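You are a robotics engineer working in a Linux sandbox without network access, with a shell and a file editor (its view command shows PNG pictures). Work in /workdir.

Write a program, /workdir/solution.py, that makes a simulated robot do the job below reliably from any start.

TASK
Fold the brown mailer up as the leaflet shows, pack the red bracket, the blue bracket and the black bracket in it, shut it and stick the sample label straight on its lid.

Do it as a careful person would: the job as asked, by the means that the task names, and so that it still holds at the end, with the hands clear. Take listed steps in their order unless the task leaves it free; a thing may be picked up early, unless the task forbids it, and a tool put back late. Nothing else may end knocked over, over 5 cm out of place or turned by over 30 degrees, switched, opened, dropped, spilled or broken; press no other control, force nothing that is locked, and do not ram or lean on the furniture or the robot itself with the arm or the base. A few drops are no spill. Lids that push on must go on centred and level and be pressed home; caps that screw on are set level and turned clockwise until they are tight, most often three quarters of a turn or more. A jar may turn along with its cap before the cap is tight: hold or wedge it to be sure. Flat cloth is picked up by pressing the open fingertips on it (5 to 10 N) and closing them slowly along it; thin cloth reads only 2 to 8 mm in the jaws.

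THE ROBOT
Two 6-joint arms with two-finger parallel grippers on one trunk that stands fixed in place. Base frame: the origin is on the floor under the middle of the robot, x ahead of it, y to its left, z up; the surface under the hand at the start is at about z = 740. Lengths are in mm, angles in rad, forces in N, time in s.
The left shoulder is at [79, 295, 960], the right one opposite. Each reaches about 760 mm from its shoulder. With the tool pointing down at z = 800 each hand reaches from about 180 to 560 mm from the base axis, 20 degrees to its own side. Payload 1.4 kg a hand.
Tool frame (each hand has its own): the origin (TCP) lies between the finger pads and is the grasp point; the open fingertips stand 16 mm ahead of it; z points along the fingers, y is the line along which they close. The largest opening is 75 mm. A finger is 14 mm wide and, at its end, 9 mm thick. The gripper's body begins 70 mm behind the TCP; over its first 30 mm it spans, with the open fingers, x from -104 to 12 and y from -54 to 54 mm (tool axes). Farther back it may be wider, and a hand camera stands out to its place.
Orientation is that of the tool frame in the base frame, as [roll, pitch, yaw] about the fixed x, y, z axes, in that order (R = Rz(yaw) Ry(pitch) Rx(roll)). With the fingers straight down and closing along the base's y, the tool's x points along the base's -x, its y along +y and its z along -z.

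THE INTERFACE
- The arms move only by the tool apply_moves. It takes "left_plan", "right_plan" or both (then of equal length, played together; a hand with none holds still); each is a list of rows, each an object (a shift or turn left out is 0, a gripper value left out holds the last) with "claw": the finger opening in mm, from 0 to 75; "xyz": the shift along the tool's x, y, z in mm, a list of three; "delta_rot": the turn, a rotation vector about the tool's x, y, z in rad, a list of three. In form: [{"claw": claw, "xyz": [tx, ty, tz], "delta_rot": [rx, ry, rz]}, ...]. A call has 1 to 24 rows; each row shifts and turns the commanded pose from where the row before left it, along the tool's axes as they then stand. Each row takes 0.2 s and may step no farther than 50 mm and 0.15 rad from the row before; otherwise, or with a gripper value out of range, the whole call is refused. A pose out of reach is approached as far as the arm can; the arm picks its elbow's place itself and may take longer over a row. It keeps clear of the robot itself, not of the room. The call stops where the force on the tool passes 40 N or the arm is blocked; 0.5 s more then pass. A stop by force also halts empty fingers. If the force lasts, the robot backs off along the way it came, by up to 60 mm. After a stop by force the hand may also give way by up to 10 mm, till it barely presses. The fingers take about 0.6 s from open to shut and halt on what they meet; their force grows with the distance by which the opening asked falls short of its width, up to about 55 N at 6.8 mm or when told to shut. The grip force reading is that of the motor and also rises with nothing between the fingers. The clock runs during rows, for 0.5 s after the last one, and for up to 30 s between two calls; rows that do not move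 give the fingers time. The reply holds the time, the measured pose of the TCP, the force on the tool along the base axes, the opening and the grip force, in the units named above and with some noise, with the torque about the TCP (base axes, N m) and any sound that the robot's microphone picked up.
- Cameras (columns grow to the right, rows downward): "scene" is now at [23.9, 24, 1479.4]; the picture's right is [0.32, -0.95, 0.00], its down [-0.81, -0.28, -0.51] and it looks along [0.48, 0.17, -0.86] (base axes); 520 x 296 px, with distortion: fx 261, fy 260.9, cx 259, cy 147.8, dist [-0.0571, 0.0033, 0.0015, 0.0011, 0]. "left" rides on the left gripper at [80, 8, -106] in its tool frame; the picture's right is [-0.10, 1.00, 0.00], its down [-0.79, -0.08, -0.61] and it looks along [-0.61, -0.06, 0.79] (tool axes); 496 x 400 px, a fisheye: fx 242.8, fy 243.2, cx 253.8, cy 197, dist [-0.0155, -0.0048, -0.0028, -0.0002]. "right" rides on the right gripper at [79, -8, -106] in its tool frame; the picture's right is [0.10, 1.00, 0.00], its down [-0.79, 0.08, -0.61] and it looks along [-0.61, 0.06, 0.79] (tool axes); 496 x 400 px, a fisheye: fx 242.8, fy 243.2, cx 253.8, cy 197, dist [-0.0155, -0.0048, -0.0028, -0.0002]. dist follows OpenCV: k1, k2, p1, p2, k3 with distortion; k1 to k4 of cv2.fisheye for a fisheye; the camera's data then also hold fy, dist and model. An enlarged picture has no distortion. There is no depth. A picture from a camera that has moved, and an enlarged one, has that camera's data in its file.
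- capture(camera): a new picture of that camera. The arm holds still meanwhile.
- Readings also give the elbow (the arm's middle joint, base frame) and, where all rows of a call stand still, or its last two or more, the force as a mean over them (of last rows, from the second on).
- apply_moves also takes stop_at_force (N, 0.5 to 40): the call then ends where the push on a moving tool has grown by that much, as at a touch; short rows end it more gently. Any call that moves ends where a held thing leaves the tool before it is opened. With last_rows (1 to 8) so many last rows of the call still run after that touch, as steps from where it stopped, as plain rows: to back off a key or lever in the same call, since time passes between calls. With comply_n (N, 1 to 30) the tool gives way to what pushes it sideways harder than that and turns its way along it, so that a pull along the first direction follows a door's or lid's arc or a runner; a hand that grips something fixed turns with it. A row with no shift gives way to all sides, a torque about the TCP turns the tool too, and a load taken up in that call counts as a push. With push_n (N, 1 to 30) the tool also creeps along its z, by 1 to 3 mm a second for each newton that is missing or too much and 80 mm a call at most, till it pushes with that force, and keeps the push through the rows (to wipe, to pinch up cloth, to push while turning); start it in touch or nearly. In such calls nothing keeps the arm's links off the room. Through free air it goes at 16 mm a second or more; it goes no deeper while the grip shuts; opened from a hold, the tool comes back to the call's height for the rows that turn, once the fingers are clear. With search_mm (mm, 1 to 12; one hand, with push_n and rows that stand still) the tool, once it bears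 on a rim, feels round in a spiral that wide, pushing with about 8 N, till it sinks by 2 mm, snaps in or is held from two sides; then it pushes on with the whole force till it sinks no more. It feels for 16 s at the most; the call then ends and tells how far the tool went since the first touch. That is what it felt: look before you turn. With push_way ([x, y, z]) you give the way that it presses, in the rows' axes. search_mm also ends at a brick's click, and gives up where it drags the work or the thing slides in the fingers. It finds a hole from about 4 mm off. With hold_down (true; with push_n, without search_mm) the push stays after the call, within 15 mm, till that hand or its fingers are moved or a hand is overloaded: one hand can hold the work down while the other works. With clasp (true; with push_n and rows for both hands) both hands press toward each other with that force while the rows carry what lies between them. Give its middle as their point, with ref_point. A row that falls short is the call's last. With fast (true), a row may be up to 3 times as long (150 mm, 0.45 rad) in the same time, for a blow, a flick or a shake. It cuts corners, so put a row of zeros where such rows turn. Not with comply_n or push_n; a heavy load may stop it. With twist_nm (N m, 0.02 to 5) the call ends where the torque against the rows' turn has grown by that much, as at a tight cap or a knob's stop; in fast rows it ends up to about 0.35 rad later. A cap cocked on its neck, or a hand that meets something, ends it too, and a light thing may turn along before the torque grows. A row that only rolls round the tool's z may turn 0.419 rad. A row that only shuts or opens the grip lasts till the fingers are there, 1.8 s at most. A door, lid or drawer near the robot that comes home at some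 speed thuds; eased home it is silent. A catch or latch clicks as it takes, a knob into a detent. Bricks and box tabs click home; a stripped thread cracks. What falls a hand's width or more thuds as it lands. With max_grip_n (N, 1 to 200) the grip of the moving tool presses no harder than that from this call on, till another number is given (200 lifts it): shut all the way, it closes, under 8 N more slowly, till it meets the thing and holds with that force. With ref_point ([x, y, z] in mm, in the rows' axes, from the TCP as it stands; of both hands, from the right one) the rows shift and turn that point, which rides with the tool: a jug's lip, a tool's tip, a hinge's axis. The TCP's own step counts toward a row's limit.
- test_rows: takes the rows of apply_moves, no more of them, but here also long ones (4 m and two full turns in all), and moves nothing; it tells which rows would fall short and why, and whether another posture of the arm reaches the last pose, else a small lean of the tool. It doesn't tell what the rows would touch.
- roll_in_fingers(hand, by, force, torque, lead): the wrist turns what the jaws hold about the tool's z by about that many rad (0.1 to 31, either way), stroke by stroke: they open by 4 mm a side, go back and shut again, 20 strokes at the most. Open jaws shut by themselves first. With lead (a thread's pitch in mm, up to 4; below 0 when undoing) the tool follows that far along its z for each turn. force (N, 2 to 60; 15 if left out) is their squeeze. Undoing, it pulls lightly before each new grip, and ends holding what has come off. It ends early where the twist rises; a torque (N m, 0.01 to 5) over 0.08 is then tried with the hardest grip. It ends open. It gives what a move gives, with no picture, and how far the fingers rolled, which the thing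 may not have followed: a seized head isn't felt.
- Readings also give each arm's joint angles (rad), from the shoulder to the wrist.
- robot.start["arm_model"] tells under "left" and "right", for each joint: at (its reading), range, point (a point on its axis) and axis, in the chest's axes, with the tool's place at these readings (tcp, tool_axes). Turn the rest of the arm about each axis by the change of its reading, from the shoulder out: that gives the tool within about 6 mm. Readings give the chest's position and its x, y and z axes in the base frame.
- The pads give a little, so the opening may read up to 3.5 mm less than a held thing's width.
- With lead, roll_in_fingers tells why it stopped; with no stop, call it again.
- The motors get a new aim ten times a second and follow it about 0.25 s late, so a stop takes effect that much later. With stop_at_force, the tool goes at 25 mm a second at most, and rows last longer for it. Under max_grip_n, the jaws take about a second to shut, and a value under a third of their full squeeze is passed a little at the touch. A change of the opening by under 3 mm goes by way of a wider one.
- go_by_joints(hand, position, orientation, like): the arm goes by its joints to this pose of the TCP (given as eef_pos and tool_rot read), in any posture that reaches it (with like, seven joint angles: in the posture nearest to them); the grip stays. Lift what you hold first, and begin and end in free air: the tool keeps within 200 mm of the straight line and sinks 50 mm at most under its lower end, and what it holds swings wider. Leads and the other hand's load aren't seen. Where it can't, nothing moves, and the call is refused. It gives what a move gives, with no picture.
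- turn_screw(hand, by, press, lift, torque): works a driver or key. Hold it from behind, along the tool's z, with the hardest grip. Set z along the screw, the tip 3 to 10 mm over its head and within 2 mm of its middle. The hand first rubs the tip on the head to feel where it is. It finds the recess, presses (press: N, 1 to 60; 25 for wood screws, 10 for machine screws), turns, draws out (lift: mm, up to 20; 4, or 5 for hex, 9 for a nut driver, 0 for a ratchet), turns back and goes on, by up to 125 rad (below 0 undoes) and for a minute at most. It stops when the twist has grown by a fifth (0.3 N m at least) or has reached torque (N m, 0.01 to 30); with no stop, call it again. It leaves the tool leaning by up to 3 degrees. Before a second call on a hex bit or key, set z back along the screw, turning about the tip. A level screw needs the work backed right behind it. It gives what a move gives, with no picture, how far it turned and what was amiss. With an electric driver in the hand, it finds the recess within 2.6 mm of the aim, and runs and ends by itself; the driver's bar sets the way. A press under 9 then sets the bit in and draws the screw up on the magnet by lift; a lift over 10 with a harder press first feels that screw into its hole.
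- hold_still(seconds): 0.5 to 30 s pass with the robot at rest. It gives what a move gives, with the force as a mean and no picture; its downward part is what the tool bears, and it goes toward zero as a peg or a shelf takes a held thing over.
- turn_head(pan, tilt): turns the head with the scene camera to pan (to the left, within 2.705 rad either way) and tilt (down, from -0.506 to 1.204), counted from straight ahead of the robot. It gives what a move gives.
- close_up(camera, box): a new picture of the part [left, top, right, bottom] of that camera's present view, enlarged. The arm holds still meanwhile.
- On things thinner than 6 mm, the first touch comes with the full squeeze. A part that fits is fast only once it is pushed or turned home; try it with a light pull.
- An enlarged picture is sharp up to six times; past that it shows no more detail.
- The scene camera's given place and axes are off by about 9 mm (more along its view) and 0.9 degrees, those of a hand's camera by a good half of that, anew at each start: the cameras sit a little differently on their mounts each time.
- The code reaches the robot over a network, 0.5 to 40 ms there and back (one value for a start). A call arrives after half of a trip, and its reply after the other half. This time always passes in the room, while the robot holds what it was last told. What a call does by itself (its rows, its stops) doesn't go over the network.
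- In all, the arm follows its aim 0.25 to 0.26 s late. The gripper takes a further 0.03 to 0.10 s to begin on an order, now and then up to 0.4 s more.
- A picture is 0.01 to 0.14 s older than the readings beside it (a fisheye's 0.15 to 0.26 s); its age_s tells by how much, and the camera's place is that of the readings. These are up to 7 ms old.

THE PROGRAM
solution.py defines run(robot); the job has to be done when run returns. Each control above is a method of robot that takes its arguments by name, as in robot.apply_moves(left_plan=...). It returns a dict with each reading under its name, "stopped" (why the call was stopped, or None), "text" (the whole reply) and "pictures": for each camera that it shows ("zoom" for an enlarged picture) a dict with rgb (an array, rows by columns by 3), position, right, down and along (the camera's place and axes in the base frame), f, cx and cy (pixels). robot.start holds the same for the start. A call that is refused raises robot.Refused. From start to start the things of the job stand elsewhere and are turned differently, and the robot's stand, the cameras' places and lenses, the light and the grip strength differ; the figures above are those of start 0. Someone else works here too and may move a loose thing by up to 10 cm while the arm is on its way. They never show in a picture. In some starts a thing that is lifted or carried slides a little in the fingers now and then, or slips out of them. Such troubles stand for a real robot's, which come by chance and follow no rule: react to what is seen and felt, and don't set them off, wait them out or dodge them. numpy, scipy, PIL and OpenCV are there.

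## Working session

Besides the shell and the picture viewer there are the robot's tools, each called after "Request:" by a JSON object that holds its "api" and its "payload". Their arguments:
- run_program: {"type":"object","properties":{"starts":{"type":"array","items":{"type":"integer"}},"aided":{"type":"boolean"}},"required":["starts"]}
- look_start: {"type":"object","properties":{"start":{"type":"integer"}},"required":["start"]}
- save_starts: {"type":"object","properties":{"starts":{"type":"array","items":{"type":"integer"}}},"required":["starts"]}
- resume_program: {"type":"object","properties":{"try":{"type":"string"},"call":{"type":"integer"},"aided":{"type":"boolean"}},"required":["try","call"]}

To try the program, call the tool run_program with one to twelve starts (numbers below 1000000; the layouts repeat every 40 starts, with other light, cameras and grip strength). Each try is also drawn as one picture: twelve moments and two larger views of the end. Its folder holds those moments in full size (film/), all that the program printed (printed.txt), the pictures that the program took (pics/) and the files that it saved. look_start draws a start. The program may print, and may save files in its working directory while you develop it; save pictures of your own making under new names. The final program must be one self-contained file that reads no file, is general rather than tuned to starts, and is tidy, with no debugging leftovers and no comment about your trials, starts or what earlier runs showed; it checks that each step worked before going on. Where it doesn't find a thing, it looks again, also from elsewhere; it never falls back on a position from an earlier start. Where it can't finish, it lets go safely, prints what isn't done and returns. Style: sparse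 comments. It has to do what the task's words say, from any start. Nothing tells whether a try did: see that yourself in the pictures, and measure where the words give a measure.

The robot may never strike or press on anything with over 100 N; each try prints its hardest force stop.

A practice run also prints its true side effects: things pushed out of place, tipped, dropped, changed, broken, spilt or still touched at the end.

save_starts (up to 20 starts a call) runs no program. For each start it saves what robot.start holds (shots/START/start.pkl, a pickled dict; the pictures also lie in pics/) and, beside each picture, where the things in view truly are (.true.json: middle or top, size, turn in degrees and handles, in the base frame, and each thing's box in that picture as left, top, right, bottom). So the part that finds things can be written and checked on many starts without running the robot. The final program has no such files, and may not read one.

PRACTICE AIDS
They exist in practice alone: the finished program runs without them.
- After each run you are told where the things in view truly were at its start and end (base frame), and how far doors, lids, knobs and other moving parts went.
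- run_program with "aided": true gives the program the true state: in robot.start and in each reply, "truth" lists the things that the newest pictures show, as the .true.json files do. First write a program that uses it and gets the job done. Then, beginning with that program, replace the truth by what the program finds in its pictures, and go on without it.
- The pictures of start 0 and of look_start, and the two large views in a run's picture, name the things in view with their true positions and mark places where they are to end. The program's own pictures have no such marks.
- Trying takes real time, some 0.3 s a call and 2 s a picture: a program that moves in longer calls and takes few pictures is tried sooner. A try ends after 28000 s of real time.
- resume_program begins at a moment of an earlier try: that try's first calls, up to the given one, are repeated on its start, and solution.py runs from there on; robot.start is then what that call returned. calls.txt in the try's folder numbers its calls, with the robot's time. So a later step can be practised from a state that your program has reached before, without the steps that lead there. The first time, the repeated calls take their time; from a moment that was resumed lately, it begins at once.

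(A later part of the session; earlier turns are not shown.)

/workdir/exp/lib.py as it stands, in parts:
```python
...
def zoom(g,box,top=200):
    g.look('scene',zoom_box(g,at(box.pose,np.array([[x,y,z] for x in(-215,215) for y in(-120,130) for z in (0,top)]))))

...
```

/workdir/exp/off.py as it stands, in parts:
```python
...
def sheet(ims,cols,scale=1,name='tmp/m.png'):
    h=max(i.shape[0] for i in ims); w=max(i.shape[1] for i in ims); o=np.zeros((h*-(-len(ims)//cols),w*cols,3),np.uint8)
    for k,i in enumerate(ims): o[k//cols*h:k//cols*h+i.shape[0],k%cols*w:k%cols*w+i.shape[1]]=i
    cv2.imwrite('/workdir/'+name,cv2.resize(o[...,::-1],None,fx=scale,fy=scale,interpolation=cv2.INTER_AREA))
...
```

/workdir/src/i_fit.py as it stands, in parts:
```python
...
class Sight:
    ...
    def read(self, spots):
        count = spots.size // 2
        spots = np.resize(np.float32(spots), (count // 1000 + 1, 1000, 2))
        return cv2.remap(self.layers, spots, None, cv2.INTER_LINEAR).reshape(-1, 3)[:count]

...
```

```bash
cd /workdir; sed -n 330,525p src/g_ways.py; cat src/m_watch.py
```

```text
    s = SIDES[side]
    r = gripping(np.eye(4), 0 * X, -s * (90 - slant), flip)[:, :3, :3]
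    return box.frame("lid")[:3, :3] @ r @ tipped(X, swing * flip)


def holding(box, side):
    """A pinch on the lid and its flat wing."""
    slant, flip = options((0, 15, 30, 45, 60), (1, -1))
    ways, rest = Ways(side), box.cloud(but=[side + " wing", "lid"])
    poses = tip_at(lid_attitudes(box, side, slant, 0 * slant, flip),
                   at(box.frame("lid"), (38, -SIDES[side] * (WING_X - 12), 0)))
    ways.add(backed(poses, 70), 40, box.cloud())
    ways.add(poses, 40, rest)
    return ways


def bending(box, side, name):
    """A grip on a wing or on the tuck turns it on its crease."""
    s = SIDES[side]
    if name == "tuck":
        spot, slant, flip = options(range(3), (0, 20, 35, 50, 65, 80, 90), (1, -1))
        point, slant, angles = vec((30, 52, 0), (24, 62, 0), (34, 30, 0))[spot.astype(int)] * (1, -s, 1), -s * slant, (30, 55, 75, 95, 75, 55)
    else:
        y, slant, flip = options((-10, 0, 8), (0, 15, 30, 45, 60), (1, -1))
        point, slant, angles = xyz(24, y * s, 0), s * slant, (20, 42, 65, 42)
    ways, rest = Ways(side), box.cloud(but=[name])
    poses = [gripping(box.bent({name: a}).frame(name), point, slant, flip) for a in (box.angles[name], *angles)]
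    ways.add(backed(poses[0], 50), 30, rest)
    ways.add(poses[0], 30, rest)
    for pose in poses[1:]:
        ways.add(pose, 0, rest)
    ways.add(poses[-1], 30, rest)
    ways.add(backed(poses[-1], 50), 30, rest)
    return ways


def folding(box, side):
    """One finger pushes a wing over while the other passes behind the lid; then they pinch it flat."""
    name = side + " wing"
    slant, swing, flip = options((0, 8, 15, 22, 30, 38, 45, 60), (-8, 0, 8), (1, -1))
    ways, r = Ways(side, np.abs(swing) / 5), lid_attitudes(box, side, slant, swing, flip)
    crease, rest = box.crease(name), box.cloud(but=[name, "lid"])
    y = at(inv(crease), at(box.frame("lid"), (55, 0, 0)))[1]
    lead = xyz(1, toward(r, crease[:3, 2]) * 24.5, 16)
    ways.add(backed(tip_at(r, at(crease, (40, y, -4)), lead), 45), 40, box.cloud())
    for x, z, along, across in ((40, -4, 0, 0), (33, 18, 0, 0.5), (18, 34, -1, 1), (0, 38, -2, 0.3),
                                (-20, 38, -3, -0.5), (-42, 38, -2.5, -0.5)):
        ways.add(tip_at(r, at(crease, (x, y, z)), lead), 40, rest, push=crease[:3, :3] @ vec(along, 0, across))
    ways.add(shifted(ways.steps[-1][0], -crease[:3, 2] * 13), 0, rest)
    return ways


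def tipping(box, hand, grips):
    """The hand that pinches the lid folds it forward against the bench."""
    ways, hold = Ways(hand), inv(box.frame("lid")) @ grips
    for angle, force in ((box.angles["lid"], 0), (15, 3), (30, 3), (45, 3), (28, 0)):
        lid = box.bent({"lid": angle}).frame("lid")
        ways.add(lid @ hold, 0, push=-Z * force)
    return ways


STOPS = (5, 25, 45)


def backing(box, hand):
    """One finger stands on the bench, and so makes the other a firm stop halfway up the back wall."""
    s, claw = SIDES[hand], 40
    r = attitudes(range(0, 360, 15), range(0, 360, 15), (24, 32, 40, 48))
    wall = inv(box.pose) @ box.frame("back")
    tips = tip_corners(r, claw)
    lead = tips[np.arange(len(r)), (tips @ wall[:3, 2]).argmax(1)]
    height = lead[:, 2] - tips[..., 2].min(1)
    r, lead, height = (a[height > 20] for a in (r, lead, height))
    y = WALL_Y + MID + height / np.tan(rad(box.angles["back"]))
    poses = np.concatenate([stack(r, xyz(s * x, y, height) - lead) for x in STOPS])
    ways = Ways(hand, np.repeat(STOPS, len(r)) / 6 - np.tile(np.minimum(height, 36), len(STOPS)) / 5)
    lid = np.concatenate([box.bent({"lid": a}).cloud(["lid", "tuck"]) for a in (box.angles["lid"], 60)])
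    ways.add(box.pose @ shifted(poses, (0, 20, 20)), claw, box.cloud())
    ways.add(box.pose @ shifted(poses, Y * 2), claw, np.r_[lid, box.cloud(but=["lid", "tuck", "back", "base"])], box.cloud(["back"]), -12 * Z)
    ways.lines = s * np.repeat(STOPS, len(r))
    return ways


# The lid's slope, the tuck's fold, and the push on the tuck.
TUCK = ((122, 68, 1.5), (131, 86, 4.5), (138, 108, 7), (146, 112, 7.5), (158, 109, 6))


def shutting(box, hand, line=None, deeper=0):
    """The lower finger steers the tuck in behind the front wall, then the upper one brings the lid down."""
    line = -5 * SIDES[hand] if line is None else line
    tilt, lean, swing, camera, aside = options((42, 48), (-24, -12, 0, 12, 24), (-24, -12, 0, 12, 24), (0, 180), (0, 12, 24))
    ways, x = Ways(hand, (np.abs(lean) + np.abs(swing)) / 8 + aside / 3), line + SIDES[hand] * aside
    r = box.pose[:3, :3] @ tipped(Z, swing) @ tipped(Y, lean) @ tipped(X, tilt) @ attitude(camera)
    lower, back, lid, tuck = -toward(r, box.pose[:3, 1]), *(box.angles[name] for name in ("back", "lid", "tuck"))
    for slope, fold, force in ((0, tuck - 26, 0), (0, tuck - 6, 0), *TUCK):
        bent = box.bent({"lid": max(lid, slope - back), "tuck": fold + deeper * force / 5})
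        panel = bent.frame("tuck")
        ways.add(tip_at(r, at(panel, xyz(40, -x, -MID)), xyz(1, lower * 21, 16)), 42,
                 bent.raised(chain("lid") + ["front"]), push=panel[:3, :3] @ vec(-min(force, 1), 0, force))
    for y, z, claw, force in ((-51, 57, 42, 2), (-60, 62, 30, 0), (-60, 62, 22, 0)):
        ways.add(tip_at(r, at(box.pose, xyz(x, y, z)), xyz(1, lower * claw / 2, 16)), claw,
                 push=box.pose[:3, :3] @ vec(0, force, -4))
    ways.add(shifted(ways.steps[-1][0], Z * 34), 22)
    return ways


def pressing(box, hand):
    """The closed fingertips press the lid home."""
    poses = box.pose @ standing(LEVEL, 0, vec(0, -34, 60))
    ways = Ways(hand, (1 + LEVEL[:, 2, 2]) * 8)
    for up, force in ((70, 0), (25, 0), (0, 0), (0, 8), (0, 0), (60, 0)):
        ways.add(shifted(poses, Z * up), 0, box.cloud() if up > 60 else NOTHING, push=-Z * force)
    return ways


# ---------------------------------------------------------------- ways to move the brackets and the label

def cuboid(xs, ys, zs):
    return vec(*product(xs, ys, zs))


STANDING = np.array([cuboid((-12, 12), (-33, 33), (0, 5)), cuboid((-4, 4), (-29, 29), (0, 30)),
                     cuboid((-7, 7), (-31, -21), (31, 36)), cuboid((-7, 7), (21, 31), (31, 36))])
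LYING = frame(rot(Y * rad(99)), (-16, 0, 12))
BRACKET = {False: STANDING, True: at(LYING, STANDING)}


def moving(hand, name, start, lies, ends, cloud, claw=48, twists=(-20, 0, 20), leans=(0,)):
    """A grip across a bracket takes it from one pose to any of the others. Jaws set askew turn it as they shut."""
    camera, tilt, twist, lean, end = options((90, 270), (-46, -36, -24, -12, 0, 12, 24, 36, 46), twists, leans,
                                             range(len(ends)))
    ways = Ways(hand, np.abs(tilt) / 12 + np.abs(twist) / 9 + np.abs(lean) / 5, but=[name])
    ways.ends, r = ends[end.astype(int)], attitude(camera, camera + 180, tilt)
    claw, height, held = (claw + 13, 8, 36) if lies else (claw, 14, 8)
    hold, askew = tip_at(r, Z * height), tipped(Z, twist) @ tipped(Y, lean) @ r
    pick = tip_at(askew, xyz(-lean / 20, 0, height))
    pick[:, 2, 3] += np.maximum(3 - pick[:, 2, 3] - tip_corners(askew, claw)[..., 2].min(1), 0)
    pick = start @ pick
    own = np.r_[cuboid((-7, 7), (-33, -20, 20, 33), (8, 22, 36)), cuboid((-12, 12), (-22, 0, 22), [6])]
    ways.add(backed(pick, 60), claw, cloud)
    ways.add(pick, claw, cloud, at(start @ LYING if lies else start, own))
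    ways.add(shifted(pick, Z * 70), held)
    ways.add(shifted(ways.ends @ hold, Z * 70), held, cloud)
    ways.add(ways.ends @ hold, held + 16, cloud)
    ways.add(backed(ways.ends @ hold, 75), held + 16, cloud)
    return ways


MANNERS = ({}, {"claw": 62, "twists": (-42, 42)}, {"claw": 38, "twists": (-35, -18, 0, 18, 35), "leans": (-42, -24, 24, 42)})


def slots(box, x):
    return np.array([box.pose @ flat(x, 0, yaw, CARD + 1) for yaw in (0, np.pi)])


FAR_END = (0, 24)


def label_places(box):
    return [box.pose @ flat(18, 4, turn, 59) for turn in (0, np.pi)]


def labelling(box, hand, label, place):
    """A pinch on the label's overhang takes it off the feeder and lays it on the lid."""
    slope, slant, flip = options((25, 35, 45), (-75, -55, -35, -18, 0, 18, 35, 55, 75), (1, -1))
    ways = Ways(hand, np.abs(slope - 25) / 8 + np.abs(slant) / 25, but=["label"])
    ways.place = place

    def grip(slope, up):
        edge = stack(tipped(Z, -90) @ tipped(-Y, slope), xyz(np.sign(slant) * np.minimum(np.abs(slant) / 3, 18), -26, up))
        return gripping(edge, 0 * X, slant, flip)

    pick, lay = label @ grip(slope, 0), place @ grip(slope + 8, 9)
    ways.add(backed(pick, 45), 30, box.cloud())
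    ways.add(pick, 30, box.cloud())
    ways.add(shifted(pick, Z * 15 - label[:3, 1] * 10), 0)
    ways.add(shifted(pick, Z * 70 - label[:3, 1] * 30), 0)
    ways.add(shifted(lay, Z * 60), 0)
    ways.add(lay, 0, box.cloud(but=["lid"]))
    for back, up in ((0, 6), (14, 6), (40, 10), (60, 40)):
        ways.add(shifted(lay, Z * up - place[:3, 1] * back), 14)
    return ways.helped(dabbing(other(hand), place, [FAR_END]), slice(-5, None, 2))


def dabbing(hand, place, spots, cloud=NOTHING):
    """The closed fingertips press on spots of the label."""
    ways = Ways(hand, (1 + LEVEL[:, 2, 2]) * 8)
    for spot in spots:
        poses = place @ standing(LEVEL, 0, vec(*spot, 0))
        ways.add(shifted(poses, Z * 22), 0, cloud)
        ways.add(poses, 0, cloud)
    return ways


# ---------------------------------------------------------------- keeping track of things

def finger_solids(arm):
    return [at(arm.pose, (block.corners + Y * arm.width / 2) * (1, s, 1)) for block in FINGER for s in (1, -1)]


def arm_solids(arm):
    """Convex pieces that together cover an arm."""
    joints = [at(link, p) for link, p in zip(arm.links(arm.q), arm.points)]
    ball = unit(vec(*[p for p in product((-1, 0, 1), repeat=3) if any(p)]))
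    centres = balls(arm, arm.pose)[LINKS]
    limbs = [np.r_[a + ball * 50, b + ball * 45] for a, b in zip(joints[1:3], joints[2:4])]
    return (finger_solids(arm) + [at(arm.pose, block.corners) for block in BODY] + limbs
            + [c + ball * (r + 3) for c, r in zip(centres, RADII[LINKS]) if np.isfinite(c).all()])


class Watch:
    """What is known of the things on the bench."""

    def __init__(self, robot):
        self.rig = Rig(robot)
        self.bench, self.box, self.label = Bench(), None, None
        self.brackets, self.lies, self.doubt, self.locked = {}, {}, {}, []

    def look(self, camera, points=None, pad=8):
        """A view, and the parts of the robot that stand in it."""
        view = self.rig.look(camera, None if points is None or camera != "scene" else zoom_box(self.rig, points, pad))
        view.robot = [solid for hand, arm in self.rig.arms.items()
                      for solid in (finger_solids(arm) if hand == camera else arm_solids(arm))]
        return view

    def expect(self, angles, doubt=20):
        self.box = self.box.bent(angles)
        self.doubt.update(dict.fromkeys(angles, doubt))

    def in_box(self, pose):
        return (np.abs(at(inv(self.box.pose), pose[:3, 3])[:2]) < (WALL_X, WALL_Y)).all()

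    def place_bracket(self, colour, pose, lies=False):
        self.bench = self.bench.without(colour)
        self.brackets[colour], self.lies[colour] = pose, lies
        if not self.in_box(pose):
            self.bench.put(colour, pose, *np.c_[BRACKET[lies].min((0, 1)), BRACKET[lies].max((0, 1))])

    def place_label(self, pose):
        self.label = pose
        self.bench.put("feeder", pose, *FEEDER)
        self.bench.put("label", pose, (-32, 32), (-42, 40), (-8, 8))

    def sight_bracket(self, colour, camera, near=None):
        """A bracket's pose and whether it lies on its side, or None."""
        view = self.look(camera, None if near is None else near + cuboid((-130, 130), (-130, 130), [0]), 0)
        hidden = self.bench.solids("tray", "fixtures", "feeder") * (colour != "red")
        rough = find_bracket(view, colour, view.robot + hidden, near)
        if rough is None:
            return None
        if self.in_box(rough):
            rough = shifted(rough, Z * CARD)
            view.robot += [self.box.cloud([name]) for name in ("front", "left inner", "right inner")]
        *found, share = fit_bracket([view], colour, rough, hidden)
        return found if share > 0.2 else None

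    def spot(self, colour, *cameras, wide="scene"):
        """Finds a bracket anew: near its last place with the cameras, else anywhere. Tells whether it was seen."""
        for camera in cameras + (None,) * bool(wide):
            near = self.brackets[colour] if camera else (self.sight_bracket(colour, wide) or [None])[0]
            found = None if near is None else self.sight_bracket(colour, camera or wide, near[:3, 3])
            if found:
                self.place_bracket(colour, *found)
                return True
        return False

    def sight_label(self, camera, near=None):
        view = self.look(camera, None if near is None else near + cuboid((-130, 130), (-130, 130), [0]), 0)
        found = [on_feeder(view, pose) for pose in find_label(view, near=near)]
        return next((pose for pose in found if pose is not None), None)

    def spot_label(self, *cameras, wide="scene"):
        for camera in cameras + (None,) * bool(wide):
            near = self.label if camera else self.sight_label(wide)
            found = None if near is None else self.sight_label(camera or wide, near[:3, 3])
            if found is not None:
                self.place_label(found)
                return True
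        return False

    def label_on_lid(self):
        """The label's pose from where it should be on the lid, or None."""
        place = label_places(self.box)[0]
        found = find_label(self.look("scene", self.box.cloud(), 12), place[2, 3], place[:3, 3])
        return inv(place) @ found[0] if found else None

    def views(self, hand, pad=8):
        return [self.look(camera, self.box.cloud(), pad) for camera in ("scene", *([hand] if hand else HANDS))]

    def observe(self, hand=None):
        """Reads the mailer's pose and folds from the head's camera and from a hand's, or both hands'."""
        doubt = {name: self.doubt.get(name, 3) for name in CREASES}
        for side in self.locked:
            doubt.update(dict.fromkeys(flap(side) + EARS[side], 1))
        for pad, reach in ((8, 3), (50, 5), (300, 6)):
            box, left, tally = match([Sight(view, self.box) for view in self.views(hand, pad)], self.box, doubt, reach)
            moved = distances(box.pose, self.box.pose)
            if lost(tally) < 0.3:
                self.box, self.doubt = box, {name: d for name, d in left.items() if d > 7}
                if moved < 35 and pad < 300:
                    return
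        if lost(tally) >= 0.3:
            raise Lost("the mailer doesn't lie on the bench as it should")
```

```bash
cd /workdir; cat exp/dev.py tmp/cfg.py; sed -n 330,352p src/n_job.py; cat build.py; cat exp/off.py
```

```text
import pickle, base64, zlib, time
np.set_printoptions(suppress=True,linewidth=200,precision=2)
_call=Rig.call
def _counted(self,name,**a):
    self.ncalls=getattr(self,'ncalls',0)+1
    r=_call(self,name,**a)
    odd=[l for l in r['text'].split('\n') if not l.startswith(('clock','left_','right_','chest','head pan','taken','stops so far')) and 'joints allow' not in l and 'times; it has' not in l]
    if odd or r['stopped']: print('  [%d]'%self.ncalls,' | '.join(odd).replace('; the commanded pose is now the measured one','').replace(', approached as far as the arm can','')[:200])
    if 'truth' in r: self.truth=r['truth']
    return r
Rig.call=_counted
def dump(obj,name,calls):
    class P(pickle.Pickler):
        def persistent_id(s,o):
            if o is ROBOT[0]: return 'robot'
            if isinstance(o,type) and o.__name__ in MINE: return o.__name__
    with open(name+'.state','wb') as f: P(f).dump(obj)
def undump(data,robot):
    import io
    class U(pickle.Unpickler):
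        def persistent_load(s,k): return robot if k=='robot' else globals()[k]
    ROBOT[0]=robot
    return U(io.BytesIO(data)).load()
ROBOT=[object()]; MINE=('Rig','Arm','Eye','Box','Bench','Job','View')
STOP=(); MAXFAIL=5; STEPS=26; UNAIDED=True; SEEN=(); WATCHED=[]
def prepare(job):
    trace(job,('haul','pry_front','set_front','set_back','close_side','pack','fold_flaps','shut','press_lid','lay_label','smooth_label'))
    import traceback
    tr=Job.travel
    def travel(self,hand,pose,claw,but=(),high=False):
        tr(self,hand,pose,claw,but,high)
        if high: record(self,'held',[self.look('scene',pose[:3,3]+cuboid((-110,110),(-110,110),[-20])),self.look(hand),self.look(other(hand))],hand=hand,pose=self.rig[hand].pose,box=self.box.pose)
    Job.travel=travel
        return best

    def find_place(self, works, wishes=()):
        """Where to do the work; if it can be, a place that also suits the work to come. Clears brackets off it."""
        room, place = self.search(self.bench, [*works, *wishes], 4, 5) if wishes else (0, None)
        if room < 7:
            room, place = self.search(self.bench, works, -8)
        if room < 6 and self.brackets:
            bare = self.bench.without(*self.brackets)
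            more, there = self.search(bare, works, room + 3)
            if more > room + 3:
                place, path = there, slide(bare, self.box, there)[0] @ inv(self.box.pose)
                for colour in list(self.brackets):
                    bench = self.bench.without(*set(self.brackets) - {colour})
                    if (self.rate(bench, works, place[None], -8)[0] < min(more, 9) - 1
                            or (footing(bench, self.box, path) < np.minimum(footing(bare, self.box, path), 8)).any()):
                        self.shelve(colour)
        return place

    def make_room(self, work, wishes=()):
        """Slides the mailer to where the work has room. Tells which hand is to lead."""
        place = self.find_place([work], wishes)
        aim, enough = place, min(self.rate(self.bench, [work], place[None], -12)[0], 11) - 3
import sys,glob,base64,zlib
parts=sorted(glob.glob('src/[a-y]_*.py'))
s=''.join(open(p).read() for p in parts)
for extra in sys.argv[1:]:
    if extra.endswith('.state'): s+='\nSTATE=globals().get("STATE",[])+[%r]\n'%base64.b64encode(zlib.compress(open(extra,'rb').read())).decode()
    else: s+='\n\n'+open(extra).read()
open('solution.py','w').write(s)
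compile(s,'solution.py','exec')
import glob,base64,zlib,types,pickle,time
for _p in sorted(glob.glob('/workdir/src/[a-y]_*.py')): exec(open(_p).read())
np.set_printoptions(suppress=True,linewidth=200,precision=2)
LAY=pickle.load(open('/workdir/tmp/lay.pkl','rb')); EDGE=pickle.load(open('/workdir/tmp/edge.pkl','rb'))
def layout(n,brackets=False):
    rig=Rig(types.SimpleNamespace(start=pickle.load(open('/workdir/shots/%d/start.pkl'%n,'rb'))))
    L,E=LAY[n],EDGE[n]; P=lambda t,z=TABLE: flat(*t['centre'][:2],rad(t['yaw']),z)
    b=Bench(); b.front=E['front']; lab=P(L['sample label'],815)
    b.put('feeder',lab,(-60,60),(-18,102),(-75,2)); b.put('label',lab,(-32,32),(-42,40),(-8,8))
    t=E['tray']; b.put('tray',np.eye(4),t[:2],t[2:],(700,782))
    b.put('wall',np.eye(4),(0,1200),(t[3]+850,1500),(600,1600)); b.put('leaflet',np.eye(4),(b.front+425,1500),(-900,900),(600,1600))
    B={c:P(L[c+' bracket']) for c in ('red','blue','black')}
    if brackets:
        for c,p in B.items(): b.put(c,p,(-12,12),(-33,33),(0,36))
    return rig,b,Box(P(L['brown mailer'])),B,lab
def pz(T): return '(%3.0f %4.0f %4.0f)'%(*T[:2,3],np.degrees(yaw_of(T)))
exec(open('/workdir/exp/dev.py').read())
def load(p): return undump(open(p,'rb').read(),None)
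def sheet(ims,cols,scale=1,name='tmp/m.png'):
    h=max(i.shape[0] for i in ims); w=max(i.shape[1] for i in ims); o=np.zeros((h*-(-len(ims)//cols),w*cols,3),np.uint8)
    for k,i in enumerate(ims): o[k//cols*h:k//cols*h+i.shape[0],k%cols*w:k%cols*w+i.shape[1]]=i
    cv2.imwrite('/workdir/'+name,cv2.resize(o[...,::-1],None,fx=scale,fy=scale,interpolation=cv2.INTER_AREA))
def asview(g,pic,cam='scene'):
    e=g.eyes[cam]; v=View(e.corrected(pic),camera_pose(pic)@nudge(e.error),e.tone); v.raw=pic; v.camera=cam; return v
def why(rig,b,w,steps=None,top=3,mate=None):
    steps=steps or w.steps; arm=rig[w.hand]; out={}
    for poses,claw,cloud,touched,_ in steps:
        q=arm.solve(poses); bl=balls(arm,poses); hp=spread(poses,hand_points(claw))
        d={'reach':reach(arm,poses),'trunk':(trunk_gap(bl)-RADII).min(1),'own':elbow_room(poses,claw,cloud,touched)}
        for n in b.blocks:
            if n in w.but: continue
            o=Bench(); o.blocks={n:b.blocks[n]}; d[n]=np.minimum(o.distance(hp,4),np.nan_to_num(o.distance(np.nan_to_num(bl[:,LINKS]),RADII[LINKS]+4)))
        if mate is not None: d['mate']=apart(bl,mate)-22
        for k,v in d.items(): out[k]=np.minimum(out.get(k,99),np.nan_to_num(v,nan=-99))
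    tot=np.min(list(out.values()),0)
    print('   reachable',(out['reach']>0).sum(),'of',len(tot))
    for k in np.argsort(-tot)[:top]:
        p=steps[min(1,len(steps)-1)][0][k]
        print('   ',k,{n:int(v[k]) for n,v in out.items() if v[k]<10},'z',p[:3,2].round(2),'x',p[:3,0].round(2))
exec(open('/workdir/exp/aid.py').read().split('_look=Watch.look')[0])
def obs(run):
    out=[]
    with open('/workdir/runs/%s/obs.pkl'%run,'rb') as f:
        while True:
            try: out.append(pickle.load(f))
            except EOFError: return out
def mkview(d):
    pic=dict(d['pic'],rgb=cv2.imdecode(np.frombuffer(d['png'],np.uint8),1)[...,::-1].copy()); v=View(pic,d['cam'],d['tone']); v.robot=d['robot']; v.camera=d['camera']; v.truth=d['truth']; return v
def terms(arm,bench,pose,claw,mate,but,push,cloud,touched):
    poses=pose[None]; d={'reach':reach(arm,poses)[0]}
    if d['reach']<0: return d
    b,hand=balls(arm,poses),spread(poses,hand_points(claw))
    for n in bench.blocks:
        if n in but: continue
        o=Bench(); o.blocks={n:bench.blocks[n]}; d[n]=min(o.distance(hand,4)[0],o.distance(b[:,LINKS],RADII[LINKS]+4)[0])
    st=[('',poses,b,hand)]
    if np.abs(push).max()>3:
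        orders,stretch=told(arm,poses,push[None]); d['stretch']=125-100*stretch[0]; st.append(('T',orders,balls(arm,orders),spread(orders,hand_points(claw))))
    for t,s,b,hand in st:
        d[t+'trunk']=min((trunk_gap(b)-RADII).min(),trunk_gap(hand).min())
        if mate is not None: d[t+'mate']=(0.7*apart(balls(arm,as_read(arm,s)),mate)-4)[0]
    d['own']=elbow_room(poses,claw,cloud,touched)[0]; d['link']=link_room(arm,poses,cloud)[0]+3
    return d
def why2(rig,bench,w,mate=None,lim=9,name=''):
    w.choose(rig,bench,mate); out={}
    for i,((pose,claw,push),(_,_,cloud,touched,_)) in enumerate(zip(w.legs,w.steps)):
        for k,v in terms(rig[w.hand],bench,pose,claw,mate,w.but,push,cloud,touched).items():
            v=np.nan_to_num(v,nan=-99)
            if v<out.get(k,(99,))[0]: out[k]=(round(float(v)),i)
    print('  ',name,w.hand,'room %.0f'%w.room,'way',getattr(w,'way',''),{k:v for k,v in out.items() if v[0]<lim})
    return w
```

```bash
cd /workdir; cat exp/aid.py; cat src/h_find.py; cat tmp/bv2.py
```

```text
NAMES={'front wall':'front','back wall':'back','lid':'lid','tuck':'tuck','tuck flap':'tuck','lid tuck':'tuck'}
for _s in SIDES: NAMES.update({_s+' outer wall':_s+' outer',_s+' wall top':_s+' top',_s+' inner wall':_s+' inner',_s+' front ear':_s+' front ear',_s+' back ear':_s+' back ear',_s+' lid wing':_s+' wing'})
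MINE=MINE+('Watch',)
def pz(T): return '(%.0f %.0f %.0f)'%(*T[:2,3],np.degrees(yaw_of(T)))
def sh(n): return ''.join(w[0] for w in n.split()) if ' ' in n else n
def tpose(t,z=TABLE): return flat(*t['centre'][:2],rad(t['yaw']),z)
_look=Watch.look
def _look2(self,camera,points=None,pad=8):
    v=_look(self,camera,points,pad); v.truth=getattr(self.rig,'truth',[]); v.arms={h:(a.pose,a.q.copy(),a.width) for h,a in self.rig.arms.items()}
    return v
Watch.look=_look2
def record(self,kind,views,**more):
    out=[dict(png=cv2.imencode('.png',v.pic['rgb'][...,::-1])[1].tobytes(),pic={k:x for k,x in v.pic.items() if k!='rgb'},cam=v.cam,camera=v.camera,tone=self.rig.eyes[v.camera].tone,robot=v.robot,truth=v.truth) for v in views]
    with open('obs.pkl','ab') as f: pickle.dump(dict(kind=kind,call=self.rig.ncalls,views=out,blocks=dict(self.bench.blocks),front=self.bench.front,gauge=getattr(self,'gauge',None),locked=list(self.locked),packed=list(self.packed),step=getattr(self,'step',''),**more),f)
def true_box(self,views):
    ang=dict(getattr(self,'true',self.box).angles); pose=None; tilt=0; seen=set()
    for v in views:
        for t in v.truth:
            n=t['name'].replace('brown mailer ','')
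            if 'now' in t and n in NAMES: ang[NAMES[n]]=t['now']; seen.add(NAMES[n])
            if t['name']=='brown mailer': pose=tpose(t); tilt=t['tilt']
    if pose is None: pose=self.box.pose
    else:
        if not hasattr(self,'gauge'): self.gauge=self.box.pose@inv(pose); print('gauge',at(self.gauge,pose[:3,3])-pose[:3,3],np.degrees(yaw_of(self.gauge)).round(1))
        pose=self.gauge@pose
    for n in ang:
        if n not in seen and self.doubt.get(n,0)>6: ang[n]=self.box.angles[n]
    b=Box(pose,ang); b.tilt=tilt; b.seen=seen
    return b
def telling(self,old,new,hand):
    d=distances(new.pose,old.pose); s=' '.join('%s=%.0f'%(sh(k),v) for k,v in new.angles.items() if abs(v-getattr(self,'said',{}).get(k,0))>2.5)
    self.said=dict(getattr(self,'said',{}),**{k:v for k,v in new.angles.items() if abs(v-getattr(self,'said',{}).get(k,0))>2.5})
    if s or d>4: print('   #%d'%self.rig.ncalls,(pz(new.pose)+' d%.0f'%d if d>4 else ''),'tilt%d'%new.tilt if new.tilt>2 else '',s)
def _observe(self,hand=None):
    views=self.views(hand); more=[]; b=true_box(self,views)
    for n in [n for n,d in self.doubt.items() if d>6][:4]:
        if n not in b.seen:
            x,y,z=b.cloud([n]).mean(0); self.rig.call('turn_head',pan=float(np.arctan2(y,x)),tilt=float(min(1.2,np.arctan2(1479-z,np.hypot(x,y)-30))))
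            more.append(self.look('scene')); b=true_box(self,views+more)
    if more: self.rig.call('turn_head',pan=0.1,tilt=1.035)
    record(self,'box',views,hand=hand,prior=(self.box.pose,dict(self.box.angles),dict(self.doubt)),true=(b.pose,b.angles,b.seen,b.tilt))
    telling(self,self.box,b,hand); self.true=b; self.box=Box(b.pose,b.angles); self.doubt={n:d for n,d in self.doubt.items() if n not in b.seen and d<24}
_real=Watch.observe
def _observe_un(self,hand=None):
    seen=[]; old,doubt=self.box,dict(self.doubt); self.look=lambda *b:(seen.append(Watch.look(self,*b)),seen[-1])[1]
    try: _real(self,hand)
    finally:
        del self.look
        new=self.box; new.tilt=0; err=''
        if any(v.truth for v in seen):
            self.box=old; b=self.true=true_box(self,seen); self.box=new; new.tilt=b.tilt
            err=' '.join('%s:%.0f/%.0f'%(sh(k),new.angles[k],b.angles[k]) for k in b.seen if abs(new.angles[k]-b.angles[k])>(7 if k.split()[-1] not in ('top','inner') else 14) and not (k.split()[0] in self.locked and 'wing' not in k))
            if distances(new.pose,b.pose)>6: err+=' pose%s'%pz(b.pose)
            record(self,'box',seen,hand=hand,prior=(old.pose,dict(old.angles),doubt),true=(b.pose,b.angles,b.seen,b.tilt))
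        else: record(self,'box',seen,hand=hand,prior=(old.pose,dict(old.angles),doubt),true=(new.pose,new.angles,set(),0))
        telling(self,old,new,hand)
        if err or len(seen)>3: print('   ERR#%d'%self.rig.ncalls,err,'%dviews'%len(seen) if len(seen)>3 else '')
Watch.observe=_observe_un if globals().get('UNAIDED') else _observe
_lol=Watch.label_on_lid
def _lol2(self):
    p=_lol(self); print('   label',None if p is None else '%s %.1f'%(p[:2,3].round(),np.degrees(wrap(yaw_of(p),np.pi)))); return p
Watch.label_on_lid=_lol2
_approach=Job.approach
def _approach2(self,make,mate=None,look=None):
    import traceback
    f=traceback.extract_stack()[-2].name
    try: w=_approach(self,make,mate,look)
    except Failed: print('   in',f); raise
    if w.room<4: print('   %s %s room %.0f'%(f,w.hand,w.room))
    return w
Job.approach=_approach2
_fp=Job.find_place
def _fp2(self,works,wishes=()):
    t=time.time(); p=_fp(self,works,wishes)
    print('   place',pz(p) if distances(p,self.box.pose)>1 else 'stay','%.0f'%self.rate(self.bench,works,p[None],-12)[0],['%.0f'%self.rate(self.bench,[w],p[None],-12)[0] for w in wishes],'%.0fs'%(time.time()-t)); return p
Job.find_place=_fp2
_pending=Job.pending
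def _pending2(self):
    what,step=_pending(self); self.step=step.__name__ if step else 'end'; self.nstep=getattr(self,'nstep',0)+1
    self.rig.last=None; dump(self,'s%d'%self.rig.ncalls,0)
    print('%s #%d %.0fs'%(self.step,self.rig.ncalls,time.time()-T0))
    if self.step in STOP or self.nfail>=MAXFAIL or self.nstep>STEPS: raise SystemExit
    return what,step
Job.pending=_pending2
_wd=Job.withdraw; Job.nfail=0
def _wd2(self):
    self.nfail+=1; print('   withdraw #%d'%self.rig.ncalls); self.rig.look('scene',zoom_box(self.rig,self.box.cloud(),30)); _wd(self)
Job.withdraw=_wd2
for _n in ('sight_bracket','sight_label'):
    def _w(self,*a,_f=getattr(Watch,_n),_n=_n):
        seen=[]; self.look=lambda *b: (seen.append(Watch.look(self,*b)),seen[-1])[1]
        try: p=_f(self,*a)
        finally: del self.look
        record(self,_n,seen,args=a,found=p); r=p
        if p is not None and _n=='sight_bracket':
            if p[1]: print('   lies',a[0])
            p=p[0]
        name=a[0]+' bracket' if _n=='sight_bracket' else 'sample label'; t=[t for t in seen[0].truth if t['name']==name]
        if p is None: print('   no',name,'in',seen[0].camera)
        elif t and hasattr(self,'gauge'):
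            e=inv(self.gauge@tpose(t[0],p[2,3]))@p; a=np.degrees(wrap(yaw_of(e),np.pi))
            if np.abs(e[:2,3]).max()>5 or abs(a)>10: print('   %s in %s off'%(name,seen[0].camera),e[:2,3].round(),a.round())
        return r
    setattr(Watch,_n,_w)
import sys,io
STEPS=globals().get('STEPS',99)
STOP=globals().get('STOP',()); MAXFAIL=globals().get('MAXFAIL',2)
def run(robot):
    global T0,print; T0=time.time()
    import builtins; print=lambda *a,**k: builtins.print(*a,**dict(dict(file=open('log.txt','a')),**k))
    try:
        if 'STATE' in globals():
            jobs=[undump(zlib.decompress(base64.b64decode(S)),robot) for S in STATE]
            job=min(jobs,key=lambda j:sum(np.abs(j.rig[h].q-np.array(robot.start[h+'_joint angles'])[JOINTS]).sum() for h in HANDS)); job.nfail=job.nstep=0; job.rig.ncalls0=job.rig.ncalls
            if 'prepare' in globals(): prepare(job)
        else:
            ROBOT[0]=robot; job=Job(robot); job.get_ready(); job.observe()
            if 'prepare' in globals(): prepare(job)
        job.work()
    except SystemExit: pass
    except Failed as e: print('GAVE UP',e)
    except Exception:
        import traceback; print(traceback.format_exc())
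def fine(job,names):
    import traceback
    f=Rig.go
    def go(self,hand,legs,step=6.0,turn=0.07,rest=1):
        st=[x.name for x in traceback.extract_stack()]
        if isinstance(legs,list) and any(n in st for n in names) and 'approach' not in st:
            for k,l in enumerate(legs): f(self,hand,l,step,turn,rest*(k==len(legs)-1))
        else: f(self,hand,legs,step,turn,rest)
    Rig.go=go
def trace(job,names,cams=None,tag=''):
    "prints after every move of these Job methods"
    import traceback
    for fn in ('move','grip','wait'):
        def w(self,*a,_f=getattr(Rig,fn),_fn=fn,**k):
            r=_f(self,*a,**k); st=[f for f in traceback.extract_stack() if f.name in names]
            if st and not any(f.name in ('travel','approach') for f in traceback.extract_stack()):
                hs=[h for h in HANDS if h in k or (_fn=='grip' and a[0]==h)] or [getattr(job,'lasthand','left')]; h=job.lasthand=hs[0]; A=self[h]; n=self.ncalls
                b=job.box
                if any(f.name in globals().get('SEEN',()) for f in traceback.extract_stack()): b=job.true=true_box(job,[job.look(h)])
                B=inv(b.pose); e=rotvec((B@A.pose)[:3,:3]@(B@A.aim)[:3,:3].T)
                print('#%d %s'%(n,_fn[0]),h[0],at(B@A.pose,TIP).round(),'err',(at(B@A.pose,TIP)-at(B@A.aim,TIP)).round(),np.degrees(e).round(),'w%.1f/%.0f g%.0f F%.0f'%(A.width,A.claw,A.squeeze,np.linalg.norm(A.force)),
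                      ' '.join('%s=%.0f'%(sh(k),b.angles[k]) for k in WATCHED if k in getattr(b,'seen',[]) and abs(b.angles[k])>2.5),'d%.0f t%d'%(distances(b.pose,job.box.pose),getattr(b,'tilt',0)),file=open('trace.txt','a'))
            return r
        setattr(Rig,fn,w)


# ---------------------------------------------------------------- finding the loose things and the clutter

FEEDER_TOP = TABLE + 75
BRACKETS = ("red", "blue", "black")
FEEDER = (-60, 60), (-18, 102), (-75, 2)


class Plan:
    """A view as it falls on a level plane."""

    def __init__(self, view, z, cell, xs=(150, 900), ys=(-600, 750)):
        self.view, self.z, self.cell = view, z, cell
        self.grid = plan_grid(z, cell, xs, ys)
        self.uv = view.px(self.grid)

    def of(self, mask):
        return np.nan_to_num(sample(mask.astype(np.float32), self.uv)) > 0.5

    def disc(self, size):
        return cv2.getStructuringElement(cv2.MORPH_ELLIPSE, (int(size / self.cell) | 1,) * 2)

    def blobs(self, mask, close=0, trim=0):
        """The points of each patch of a mask, with gaps closed and thin parts trimmed."""
        mask = cv2.morphologyEx(mask.astype(np.uint8), cv2.MORPH_CLOSE, self.disc(close))
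        count, parts = cv2.connectedComponents(cv2.morphologyEx(mask, cv2.MORPH_OPEN, self.disc(trim)))
        return [self.grid[parts == k] for k in range(1, count)]

    def area(self, points):
        return len(points) * self.cell ** 2

    def shadow(self, solids):
        """The cells that convex solids hide from the camera."""
        eye, mask = self.view.cam[:3, 3], np.zeros(self.grid.shape[:2], np.uint8)
        for corners in solids:
            cast = eye + (corners - eye) * ((eye[2] - self.z) / np.maximum(eye[2] - corners[:, 2:], 20))
            cells = (cast - self.grid[0, 0])[:, 1::-1] / self.cell
            cv2.fillConvexPoly(mask, cv2.convexHull(np.rint(cells * 8).astype(np.int32)), 1, shift=3)
        return mask > 0


def around(point, half):
    return [(p - half, p + half) for p in point[:2]]


def find_bench(view):
    """The bench's edges, and what stands along its back and to the right."""
    bench, plan = Bench(), Plan(view, TABLE, 4)
    green = plan.of((view.green > 0.55) & (view.green < 1.6) & (view.light > 0.55))
    xs, ys = plan.grid[:, 0, 0], plan.grid[0, :, 1]
    bench.front = xs[np.argmax(green[:, np.abs(ys - 150) < 300].mean(1) > 0.3)] + 4
    left = ys[np.flatnonzero(green[(xs > bench.front) & (xs < bench.front + 450)].mean(0) > 0.25)[-1]]
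    here, tall = np.eye(4), (600, 1600)
    bench.put("left wall", here, (-500, 1500), (left, 1500), tall)
    bench.put("back wall", here, (bench.front + 640, 1500), (-1500, 1500), tall)
    band = (plan.grid[..., 0] > bench.front + 420) & (plan.grid[..., 0] < bench.front + 620) & (plan.grid[..., 1] < left)
    for k, foot in enumerate(plan.blobs(plan.of(view.white) & band, 130, 30)):
        if plan.area(foot) > 9000:
            x = foot[:, 0].min()
            y = foot[foot[:, 0] < x + 60, 1]
            bench.put("leaflet %d" % k, here, (x - 2, 1500), (y.min() - 10, y.max() + 5), (600, TABLE + 310))
    trays = [b for b in plan.blobs(plan.of(view.bluish), 0, 0) if plan.area(b) > 9000]
    if trays:
        (x0, y0, _), (x1, y1, _) = trays[0].min(0), trays[0].max(0)
        bench.put("tray", here, (x0 - 5, x1), (y0, y1 + 6), (600, TABLE + 42))
        bench.put("fixtures", here, (bench.front, x1 + 60), (-1500, y0 - 15), (600, TABLE + 70))
    return bench


def find_label(view, z=FEEDER_TOP, near=None):
    """Poses of the label-sized white patches at that height, their y along their length and away from the robot."""
    plan = Plan(view, z, 2.5) if near is None else Plan(view, z, 0.7, *around(near, 130))
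    found = []
    for blob in plan.blobs(plan.of(view.white), 14, 22):
        (x, y), sides, angle = cv2.minAreaRect(blob[:, :2].astype(np.float32))
        misfit = np.abs(np.sort(sides) - (60, 80)).max()
        if misfit < 12 and plan.area(blob) > 0.75 * np.prod(sides):
            yaw = wrap(rad(angle + 90 * (sides[0] > sides[1])) + np.pi / 2, np.pi) - np.pi / 2
            found.append((misfit, flat(x, y, yaw, z)))
    return [pose for _, pose in sorted(found, key=lambda f: f[0])]


def on_feeder(view, label):
    """The label's pose with its y toward the feeder, or None if it lies on none."""
    for pose in (label, label @ flat(0, 0, np.pi, 0)):
        top = sample(view.green, view.px(at(pose, cuboid((-42, -21, 0, 21, 42), (56, 70, 84), [0]))))
        light = sample(view.light, view.px(at(pose, cuboid((-42, 0, 42), (56, 84), [0]))))
        if np.nanmedian(top) < 0.5 and np.nanmedian(light) < 0.85:
            return pose
    return None


def axis_pose(points):
    middle = points.mean(0)
    along = np.linalg.eigh(np.cov(points[:, :2].T))[1][:, 1]
    return flat(*middle[:2], np.arctan2(along[1], along[0]) - np.pi / 2)


def hue(view, colour):
    return {"red": (view.red > 0.9) & (view.blue > -0.25), "blue": view.bluish, "black": view.black}[colour]


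def find_bracket(view, colour, hidden, near=None, floor=TABLE):
    """A bracket's rough pose, or None. What is seen against the hidden solids doesn't count."""
    z = floor + 18
    plan = Plan(view, z, 2) if near is None else Plan(view, z, 1.5, *around(near, 170))
    ground = ((view.green > 0.5) | (view.card > 0.6)) & (view.light > 0.2)
    ring = tipped(Z, np.arange(0, 360, 15))[:, 0] * (34, 54, 0)
    blobs = [b for b in plan.blobs(plan.of(hue(view, colour)) & ~plan.shadow(hidden), 9, 7)
             if 500 < plan.area(b) < 5600 and np.ptp(b, axis=0).max() < 130
             and np.nan_to_num(sample(ground * 1.0, view.px(at(shifted(axis_pose(b), Z * (z - TABLE)), ring)))).mean() > 0.4]
    if not blobs:
        return None
    blob = max(blobs, key=len) if near is None else min(blobs, key=lambda b: np.linalg.norm(b.mean(0) - near) / len(b))
    return shifted(axis_pose(blob), Z * (floor - TABLE))


def drawn(view, solids):
    mask = np.zeros(view.light.shape, np.uint8)
    for corners in solids:
        corners = corners[at(inv(view.cam), corners)[:, 2] > 10]
        if len(corners) > 2:
            cv2.fillConvexPoly(mask, cv2.convexHull(np.clip(view.px(corners), -3000, 3000).astype(np.int32)), 1)
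    return mask


def fit_bracket(views, colour, rough, hidden):
    """Matches a bracket's silhouette, standing or lying. Gives its pose, whether it lies, and the share of it seen."""
    windows = []
    for view in views:
        corner = np.clip(view.px(rough[:3, 3] + Z * 18), -999, 999).astype(int) - 110
        own = hue(view, colour) & (drawn(view, hidden) == 0)
        ground = (((view.green > 0.5) & ~view.bluish) | ((view.card > 0.6) & (view.red < 0.8))) & (view.light > 0.3)
        vote = (np.float32(own) - (ground & ~own)) * (drawn(view, view.robot) == 0)
        vote = cv2.warpAffine(vote, np.c_[np.eye(2), -corner], (220, 220))
        windows.append((view, corner, vote))

    def votes(poses, shape):
        total = np.zeros((len(poses), 2))
        for view, corner, vote in windows:
            pixels_ = np.int32(8 * np.clip(view.px(spread(poses[:, None], shape)) - corner, -999, 999))
            for k, solids in enumerate(pixels_):
                mask = np.zeros(vote.shape, np.uint8)
                for solid in solids:
                    cv2.fillConvexPoly(mask, cv2.convexHull(solid), 1, shift=3)
                total[k] += cv2.sumElems(vote * mask)[0], cv2.countNonZero(mask)
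        return total

    fits, grid = [], options(*[range(-2, 3)] * 3)
    for lies, turn in ((False, 0), (True, 0), (True, np.pi)):
        pose = rough @ flat(0, 0, turn, 0)
        for x, y, yaw in np.multiply.outer((6, 2.5, 1), grid):
            poses = pose @ stack(tipped(Z, yaw * 2), xyz(x, y * 1.5, 0))
            gain, area = votes(poses, BRACKET[lies]).T
            k = np.argmax(gain - 0.1 * area - 0.5 * np.hypot(x, y))
            pose = poses[k]
        fits.append(((gain[k] - 0.1 * area[k]) * (0.93 if lies else 1), pose, lies, gain[k] / max(area[k], 1)))
    return max(fits, key=lambda fit: fit[0])[1:]
exec(open('/workdir/exp/off.py').read())
D=pickle.load(open('tmp/br.pkl','rb')); E=[]; ims=[]; t0=time.time()
for r,o in D:
    v=o['views'][0]; c=o['args'][0]; near=o['args'][2] if len(o['args'])>2 else None
    t=[t for t in v['truth'] if t['name']==c+' bracket']
    if not t or near is None or o['gauge'] is None: continue
    v=mkview(v); P=o['gauge']@tpose(t[0]); b=Bench(); b.blocks=o['blocks']; hid=b.solids('tray','fixtures','feeder')
    p=find_bracket(v,c,v.robot+hid*(c!='red'),near)
    if p is None: print(r,o['call'],c,v.camera,'none'); p,lies,q=P,False,0
    else: p,lies,q=fit_bracket([v],c,p,hid)
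    e=inv(P)@p; a=np.degrees(wrap(yaw_of(e),np.pi)); E.append([*e[:2,3],a,q])
    if np.abs(e[:2,3]).max()>3.5 or abs(a)>6 or lies or t[0]['tilt']>5 or q<0.6:
        print(r,o['call'],c,v.camera,e[:2,3].round(),a.round(),lies,t[0]['tilt'],'%.2f'%q)
        k=3; cc=v.px(P[:3,3]+Z*18).astype(int); im=cv2.resize(np.pad(v.pic['rgb'],((70,70),(70,70),(0,0)))[cc[1]+10:cc[1]+130,cc[0]+10:cc[0]+130],None,fx=k,fy=k)
        for s in BRACKET[lies]: cv2.polylines(im,[cv2.convexHull(np.int32((v.px(at(p,s))-cc+60.5)*k))],True,(255,255,0),1)
        ims.append(im)
print(len(E),np.percentile(np.abs(E),[10,50,90],0),(time.time()-t0)/len(E)); sheet(ims[:15],5,0.8)
```

```bash
cd /workdir; python3 lg.py 131:53 | tail -20; ls runs/131_start53/pics | tail -20; python3 lg.py 131:46 | tail -12
```

```text
== 131:53 ; no red bracket in scene; no black bracket in scene; no black bracket in right; no black bracket in left; no black bracket in right; no black bracket in left
GAVE UP black bracket isn't to be seen
088_scene.json
088_scene.png
090_right.json
090_right.png
091_right.json
091_right.png
093_scene.json
093_scene.png
094_zoom.json
094_zoom.png
095_scene.json
095_scene.png
097_right.json
097_right.png
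101_left.json
101_left.png
104_right.json
104_right.png
108_left.json
108_left.png
shut #707 1873s; #711 tuck=79; #718 (398 5 -107) d6 lid=23; [719] left meet 3.0(x2); #727 (391 8 -103) d12 front=89 lid=85 tuck=82 rt=81
press_lid #734 1935s; #746 lid=94
lay_label #746 1959s; no sample label in scene
smooth_label #773 2037s; label None
WTT press label on: label isn't to be seen on lid; withdraw #794; #798 lw=108 rw=88; #801 lw=112
smooth_label #801 2094s; label None
WTT press label on: label isn't to be seen on lid; withdraw #822
smooth_label #829 2151s; label None
WTT press label on: label isn't to be seen on lid; withdraw #850; #854 lw=115; #857 lw=118
smooth_label #857 2213s; #877 lw=121; label None
WTT press label on: label isn't to be seen on lid; withdraw #878; #882 lw=117
smooth_label #885 2273s
```

```bash
cd /workdir; cat > tmp/a1.py <<'E'
exec(open('/workdir/exp/off.py').read())
import PIL.Image as I
ims=[cv2.resize(np.array(I.open('runs/131_start53/pics/%s.png'%n).convert('RGB')),(780,444)) for n in ('095_scene',)]+[np.array(I.open('runs/131_start53/pics/%s.png'%n).convert('RGB')) for n in ('097_right','104_right')]
import glob
z=sorted(glob.glob('runs/131_start46/pics/*zoom.png')); print(z[-6:])
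for f in z[-3:]: ims.append(np.array(I.open(f).convert('RGB')))
sheet(ims,3,0.8)
E
OMP_NUM_THREADS=1 python3 tmp/a1.py; sed -n 1,75p src/d_see.py
```

```text
['runs/131_start46/pics/917_zoom.png', 'runs/131_start46/pics/937_zoom.png', 'runs/131_start46/pics/940_zoom.png', 'runs/131_start46/pics/941_zoom.png', 'runs/131_start46/pics/942_zoom.png', 'runs/131_start46/pics/945_zoom.png']


OUTLINE = both([
    (0, -103.3), (5.5, -104.8), (9.5, -108.8), (11, -114.3), (90.2, -114.3), (90.2, -112.5), (117.5, -110.8),
    (142, -96.8), (142, -64), (138, -60), (142, -58.2), (151.4, -58.2), (151.4, -53.9), (213.8, -50.8),
    (213.8, -41), (216, -39.5), (216, -20), (213.8, -18.5), (213.8, 18.5), (216, 20), (216, 39.5), (213.8, 41),
    (213.8, 50.8), (151.4, 53.9), (151.4, 58.2), (142, 58.2), (138, 60), (142, 64), (142, 96.8), (117.5, 110.8),
    (90.2, 112.5), (90.2, 114.5), (92.3, 119.2), (102.6, 125.6), (114.7, 138.7), (130.8, 164.3), (130.8, 201.2),
    (82.6, 217.6), (82.6, 224.6), (77.1, 224.6), (77.1, 253), (76.1, 260.7), (72.2, 268.4), (64.7, 274.5),
    (54.5, 277)])


def edge_points(poly, step=5.0, shortest=7.0):
    """Points along a counter-clockwise outline, and the outward normals there."""
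    points, normals = [], []
    for a, b in zip(poly, np.roll(poly, -1, 0)):
        length = np.linalg.norm(b - a)
        if length >= shortest:
            t = (b - a) / length
            count = max(1, int(length / step))
            for s in 2 + (length - 4) * (np.arange(count) + 0.5) / count:
                points.append([*(a + t * s), 0])
                normals.append([t[1], -t[0], 0])
    return np.array(points), np.array(normals)


# ---------------------------------------------------------------- seeing

class View:
    """A picture, its camera's believed pose, and how like card or bench each pixel is."""

    def __init__(self, pic, cam, tone):
        self.pic, self.cam = pic, cam
        f = np.log(pic["rgb"].astype(np.float32) + 4)
        self.red = f[..., 0] - f[..., 1] - tone[0]
        self.blue = f[..., 2] - f[..., 1] - tone[1]
        self.light = pic["rgb"].mean(-1, dtype=np.float32) / tone[2]
        self.card = (self.red - 1.5 * self.blue) / 0.5
        self.green = 1 - (self.red + 0.583 * self.blue) / 0.292
        self.white = (self.light > 1.2) & (self.card < 0.6) & (self.green < 0.6)
        self.bluish = (self.blue > 0.42) & (self.red < 0)
        self.black = (self.light < 0.3) & (self.red < 0.7) & ~self.bluish

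    def px(self, points):
        return project(self.pic, self.cam, points)


def bench_tone(pic):
    rgb = cv2.blur(pic["rgb"].astype(np.float32), (3, 3))
    f = np.log(rgb + 4)
    u, v = f[..., 0] - f[..., 1], f[..., 2] - f[..., 1]
    ok = (rgb[..., 1] > 70) & (u < -0.08) & (u > -0.6) & (v < 0) & (v > -0.45) & (u + v < -0.24)
    return np.median(u[ok]), np.median(v[ok]), np.median(rgb[ok].mean(-1))


def plan_grid(z, cell, xs=(100, 900), ys=(-600, 700)):
    gx, gy = np.meshgrid(np.arange(*xs, cell), np.arange(*ys, cell), indexing="ij")
    return np.stack([gx, gy, np.full(gx.shape, z)], -1)


def find_blank(view):
    """Rough pose of the flat blank in a scene view, and how well it fits (0 to 1)."""
    cell, half = 4.0, 62
    grid = plan_grid(TABLE + CARD, cell)
    uv = view.px(grid)
    light = np.nan_to_num(sample(view.light, uv))
    card = np.nan_to_num(sample(view.card, uv))
    is_card = (card > 0.55) & (card < 1.7) & (light > 0.55)
    is_bench = (np.nan_to_num(sample(view.green, uv)) > 0.55) & (light > 0.5)
    vote = is_card.astype(np.float32) - is_bench
    middle, best = vec(0, 70), (-np.inf,)
    for yaw in rad(np.arange(0, 360, 3)):
        poly = (OUTLINE - middle) @ rot(Z * yaw)[:2, :2].T / cell + half
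        inside = cv2.fillPoly(np.zeros((2 * half + 1,) * 2, np.uint8), [np.rint(poly[:, ::-1]).astype(np.int32)], 1)
        ring = cv2.dilate(inside, np.ones((9, 9), np.uint8)) - inside
```

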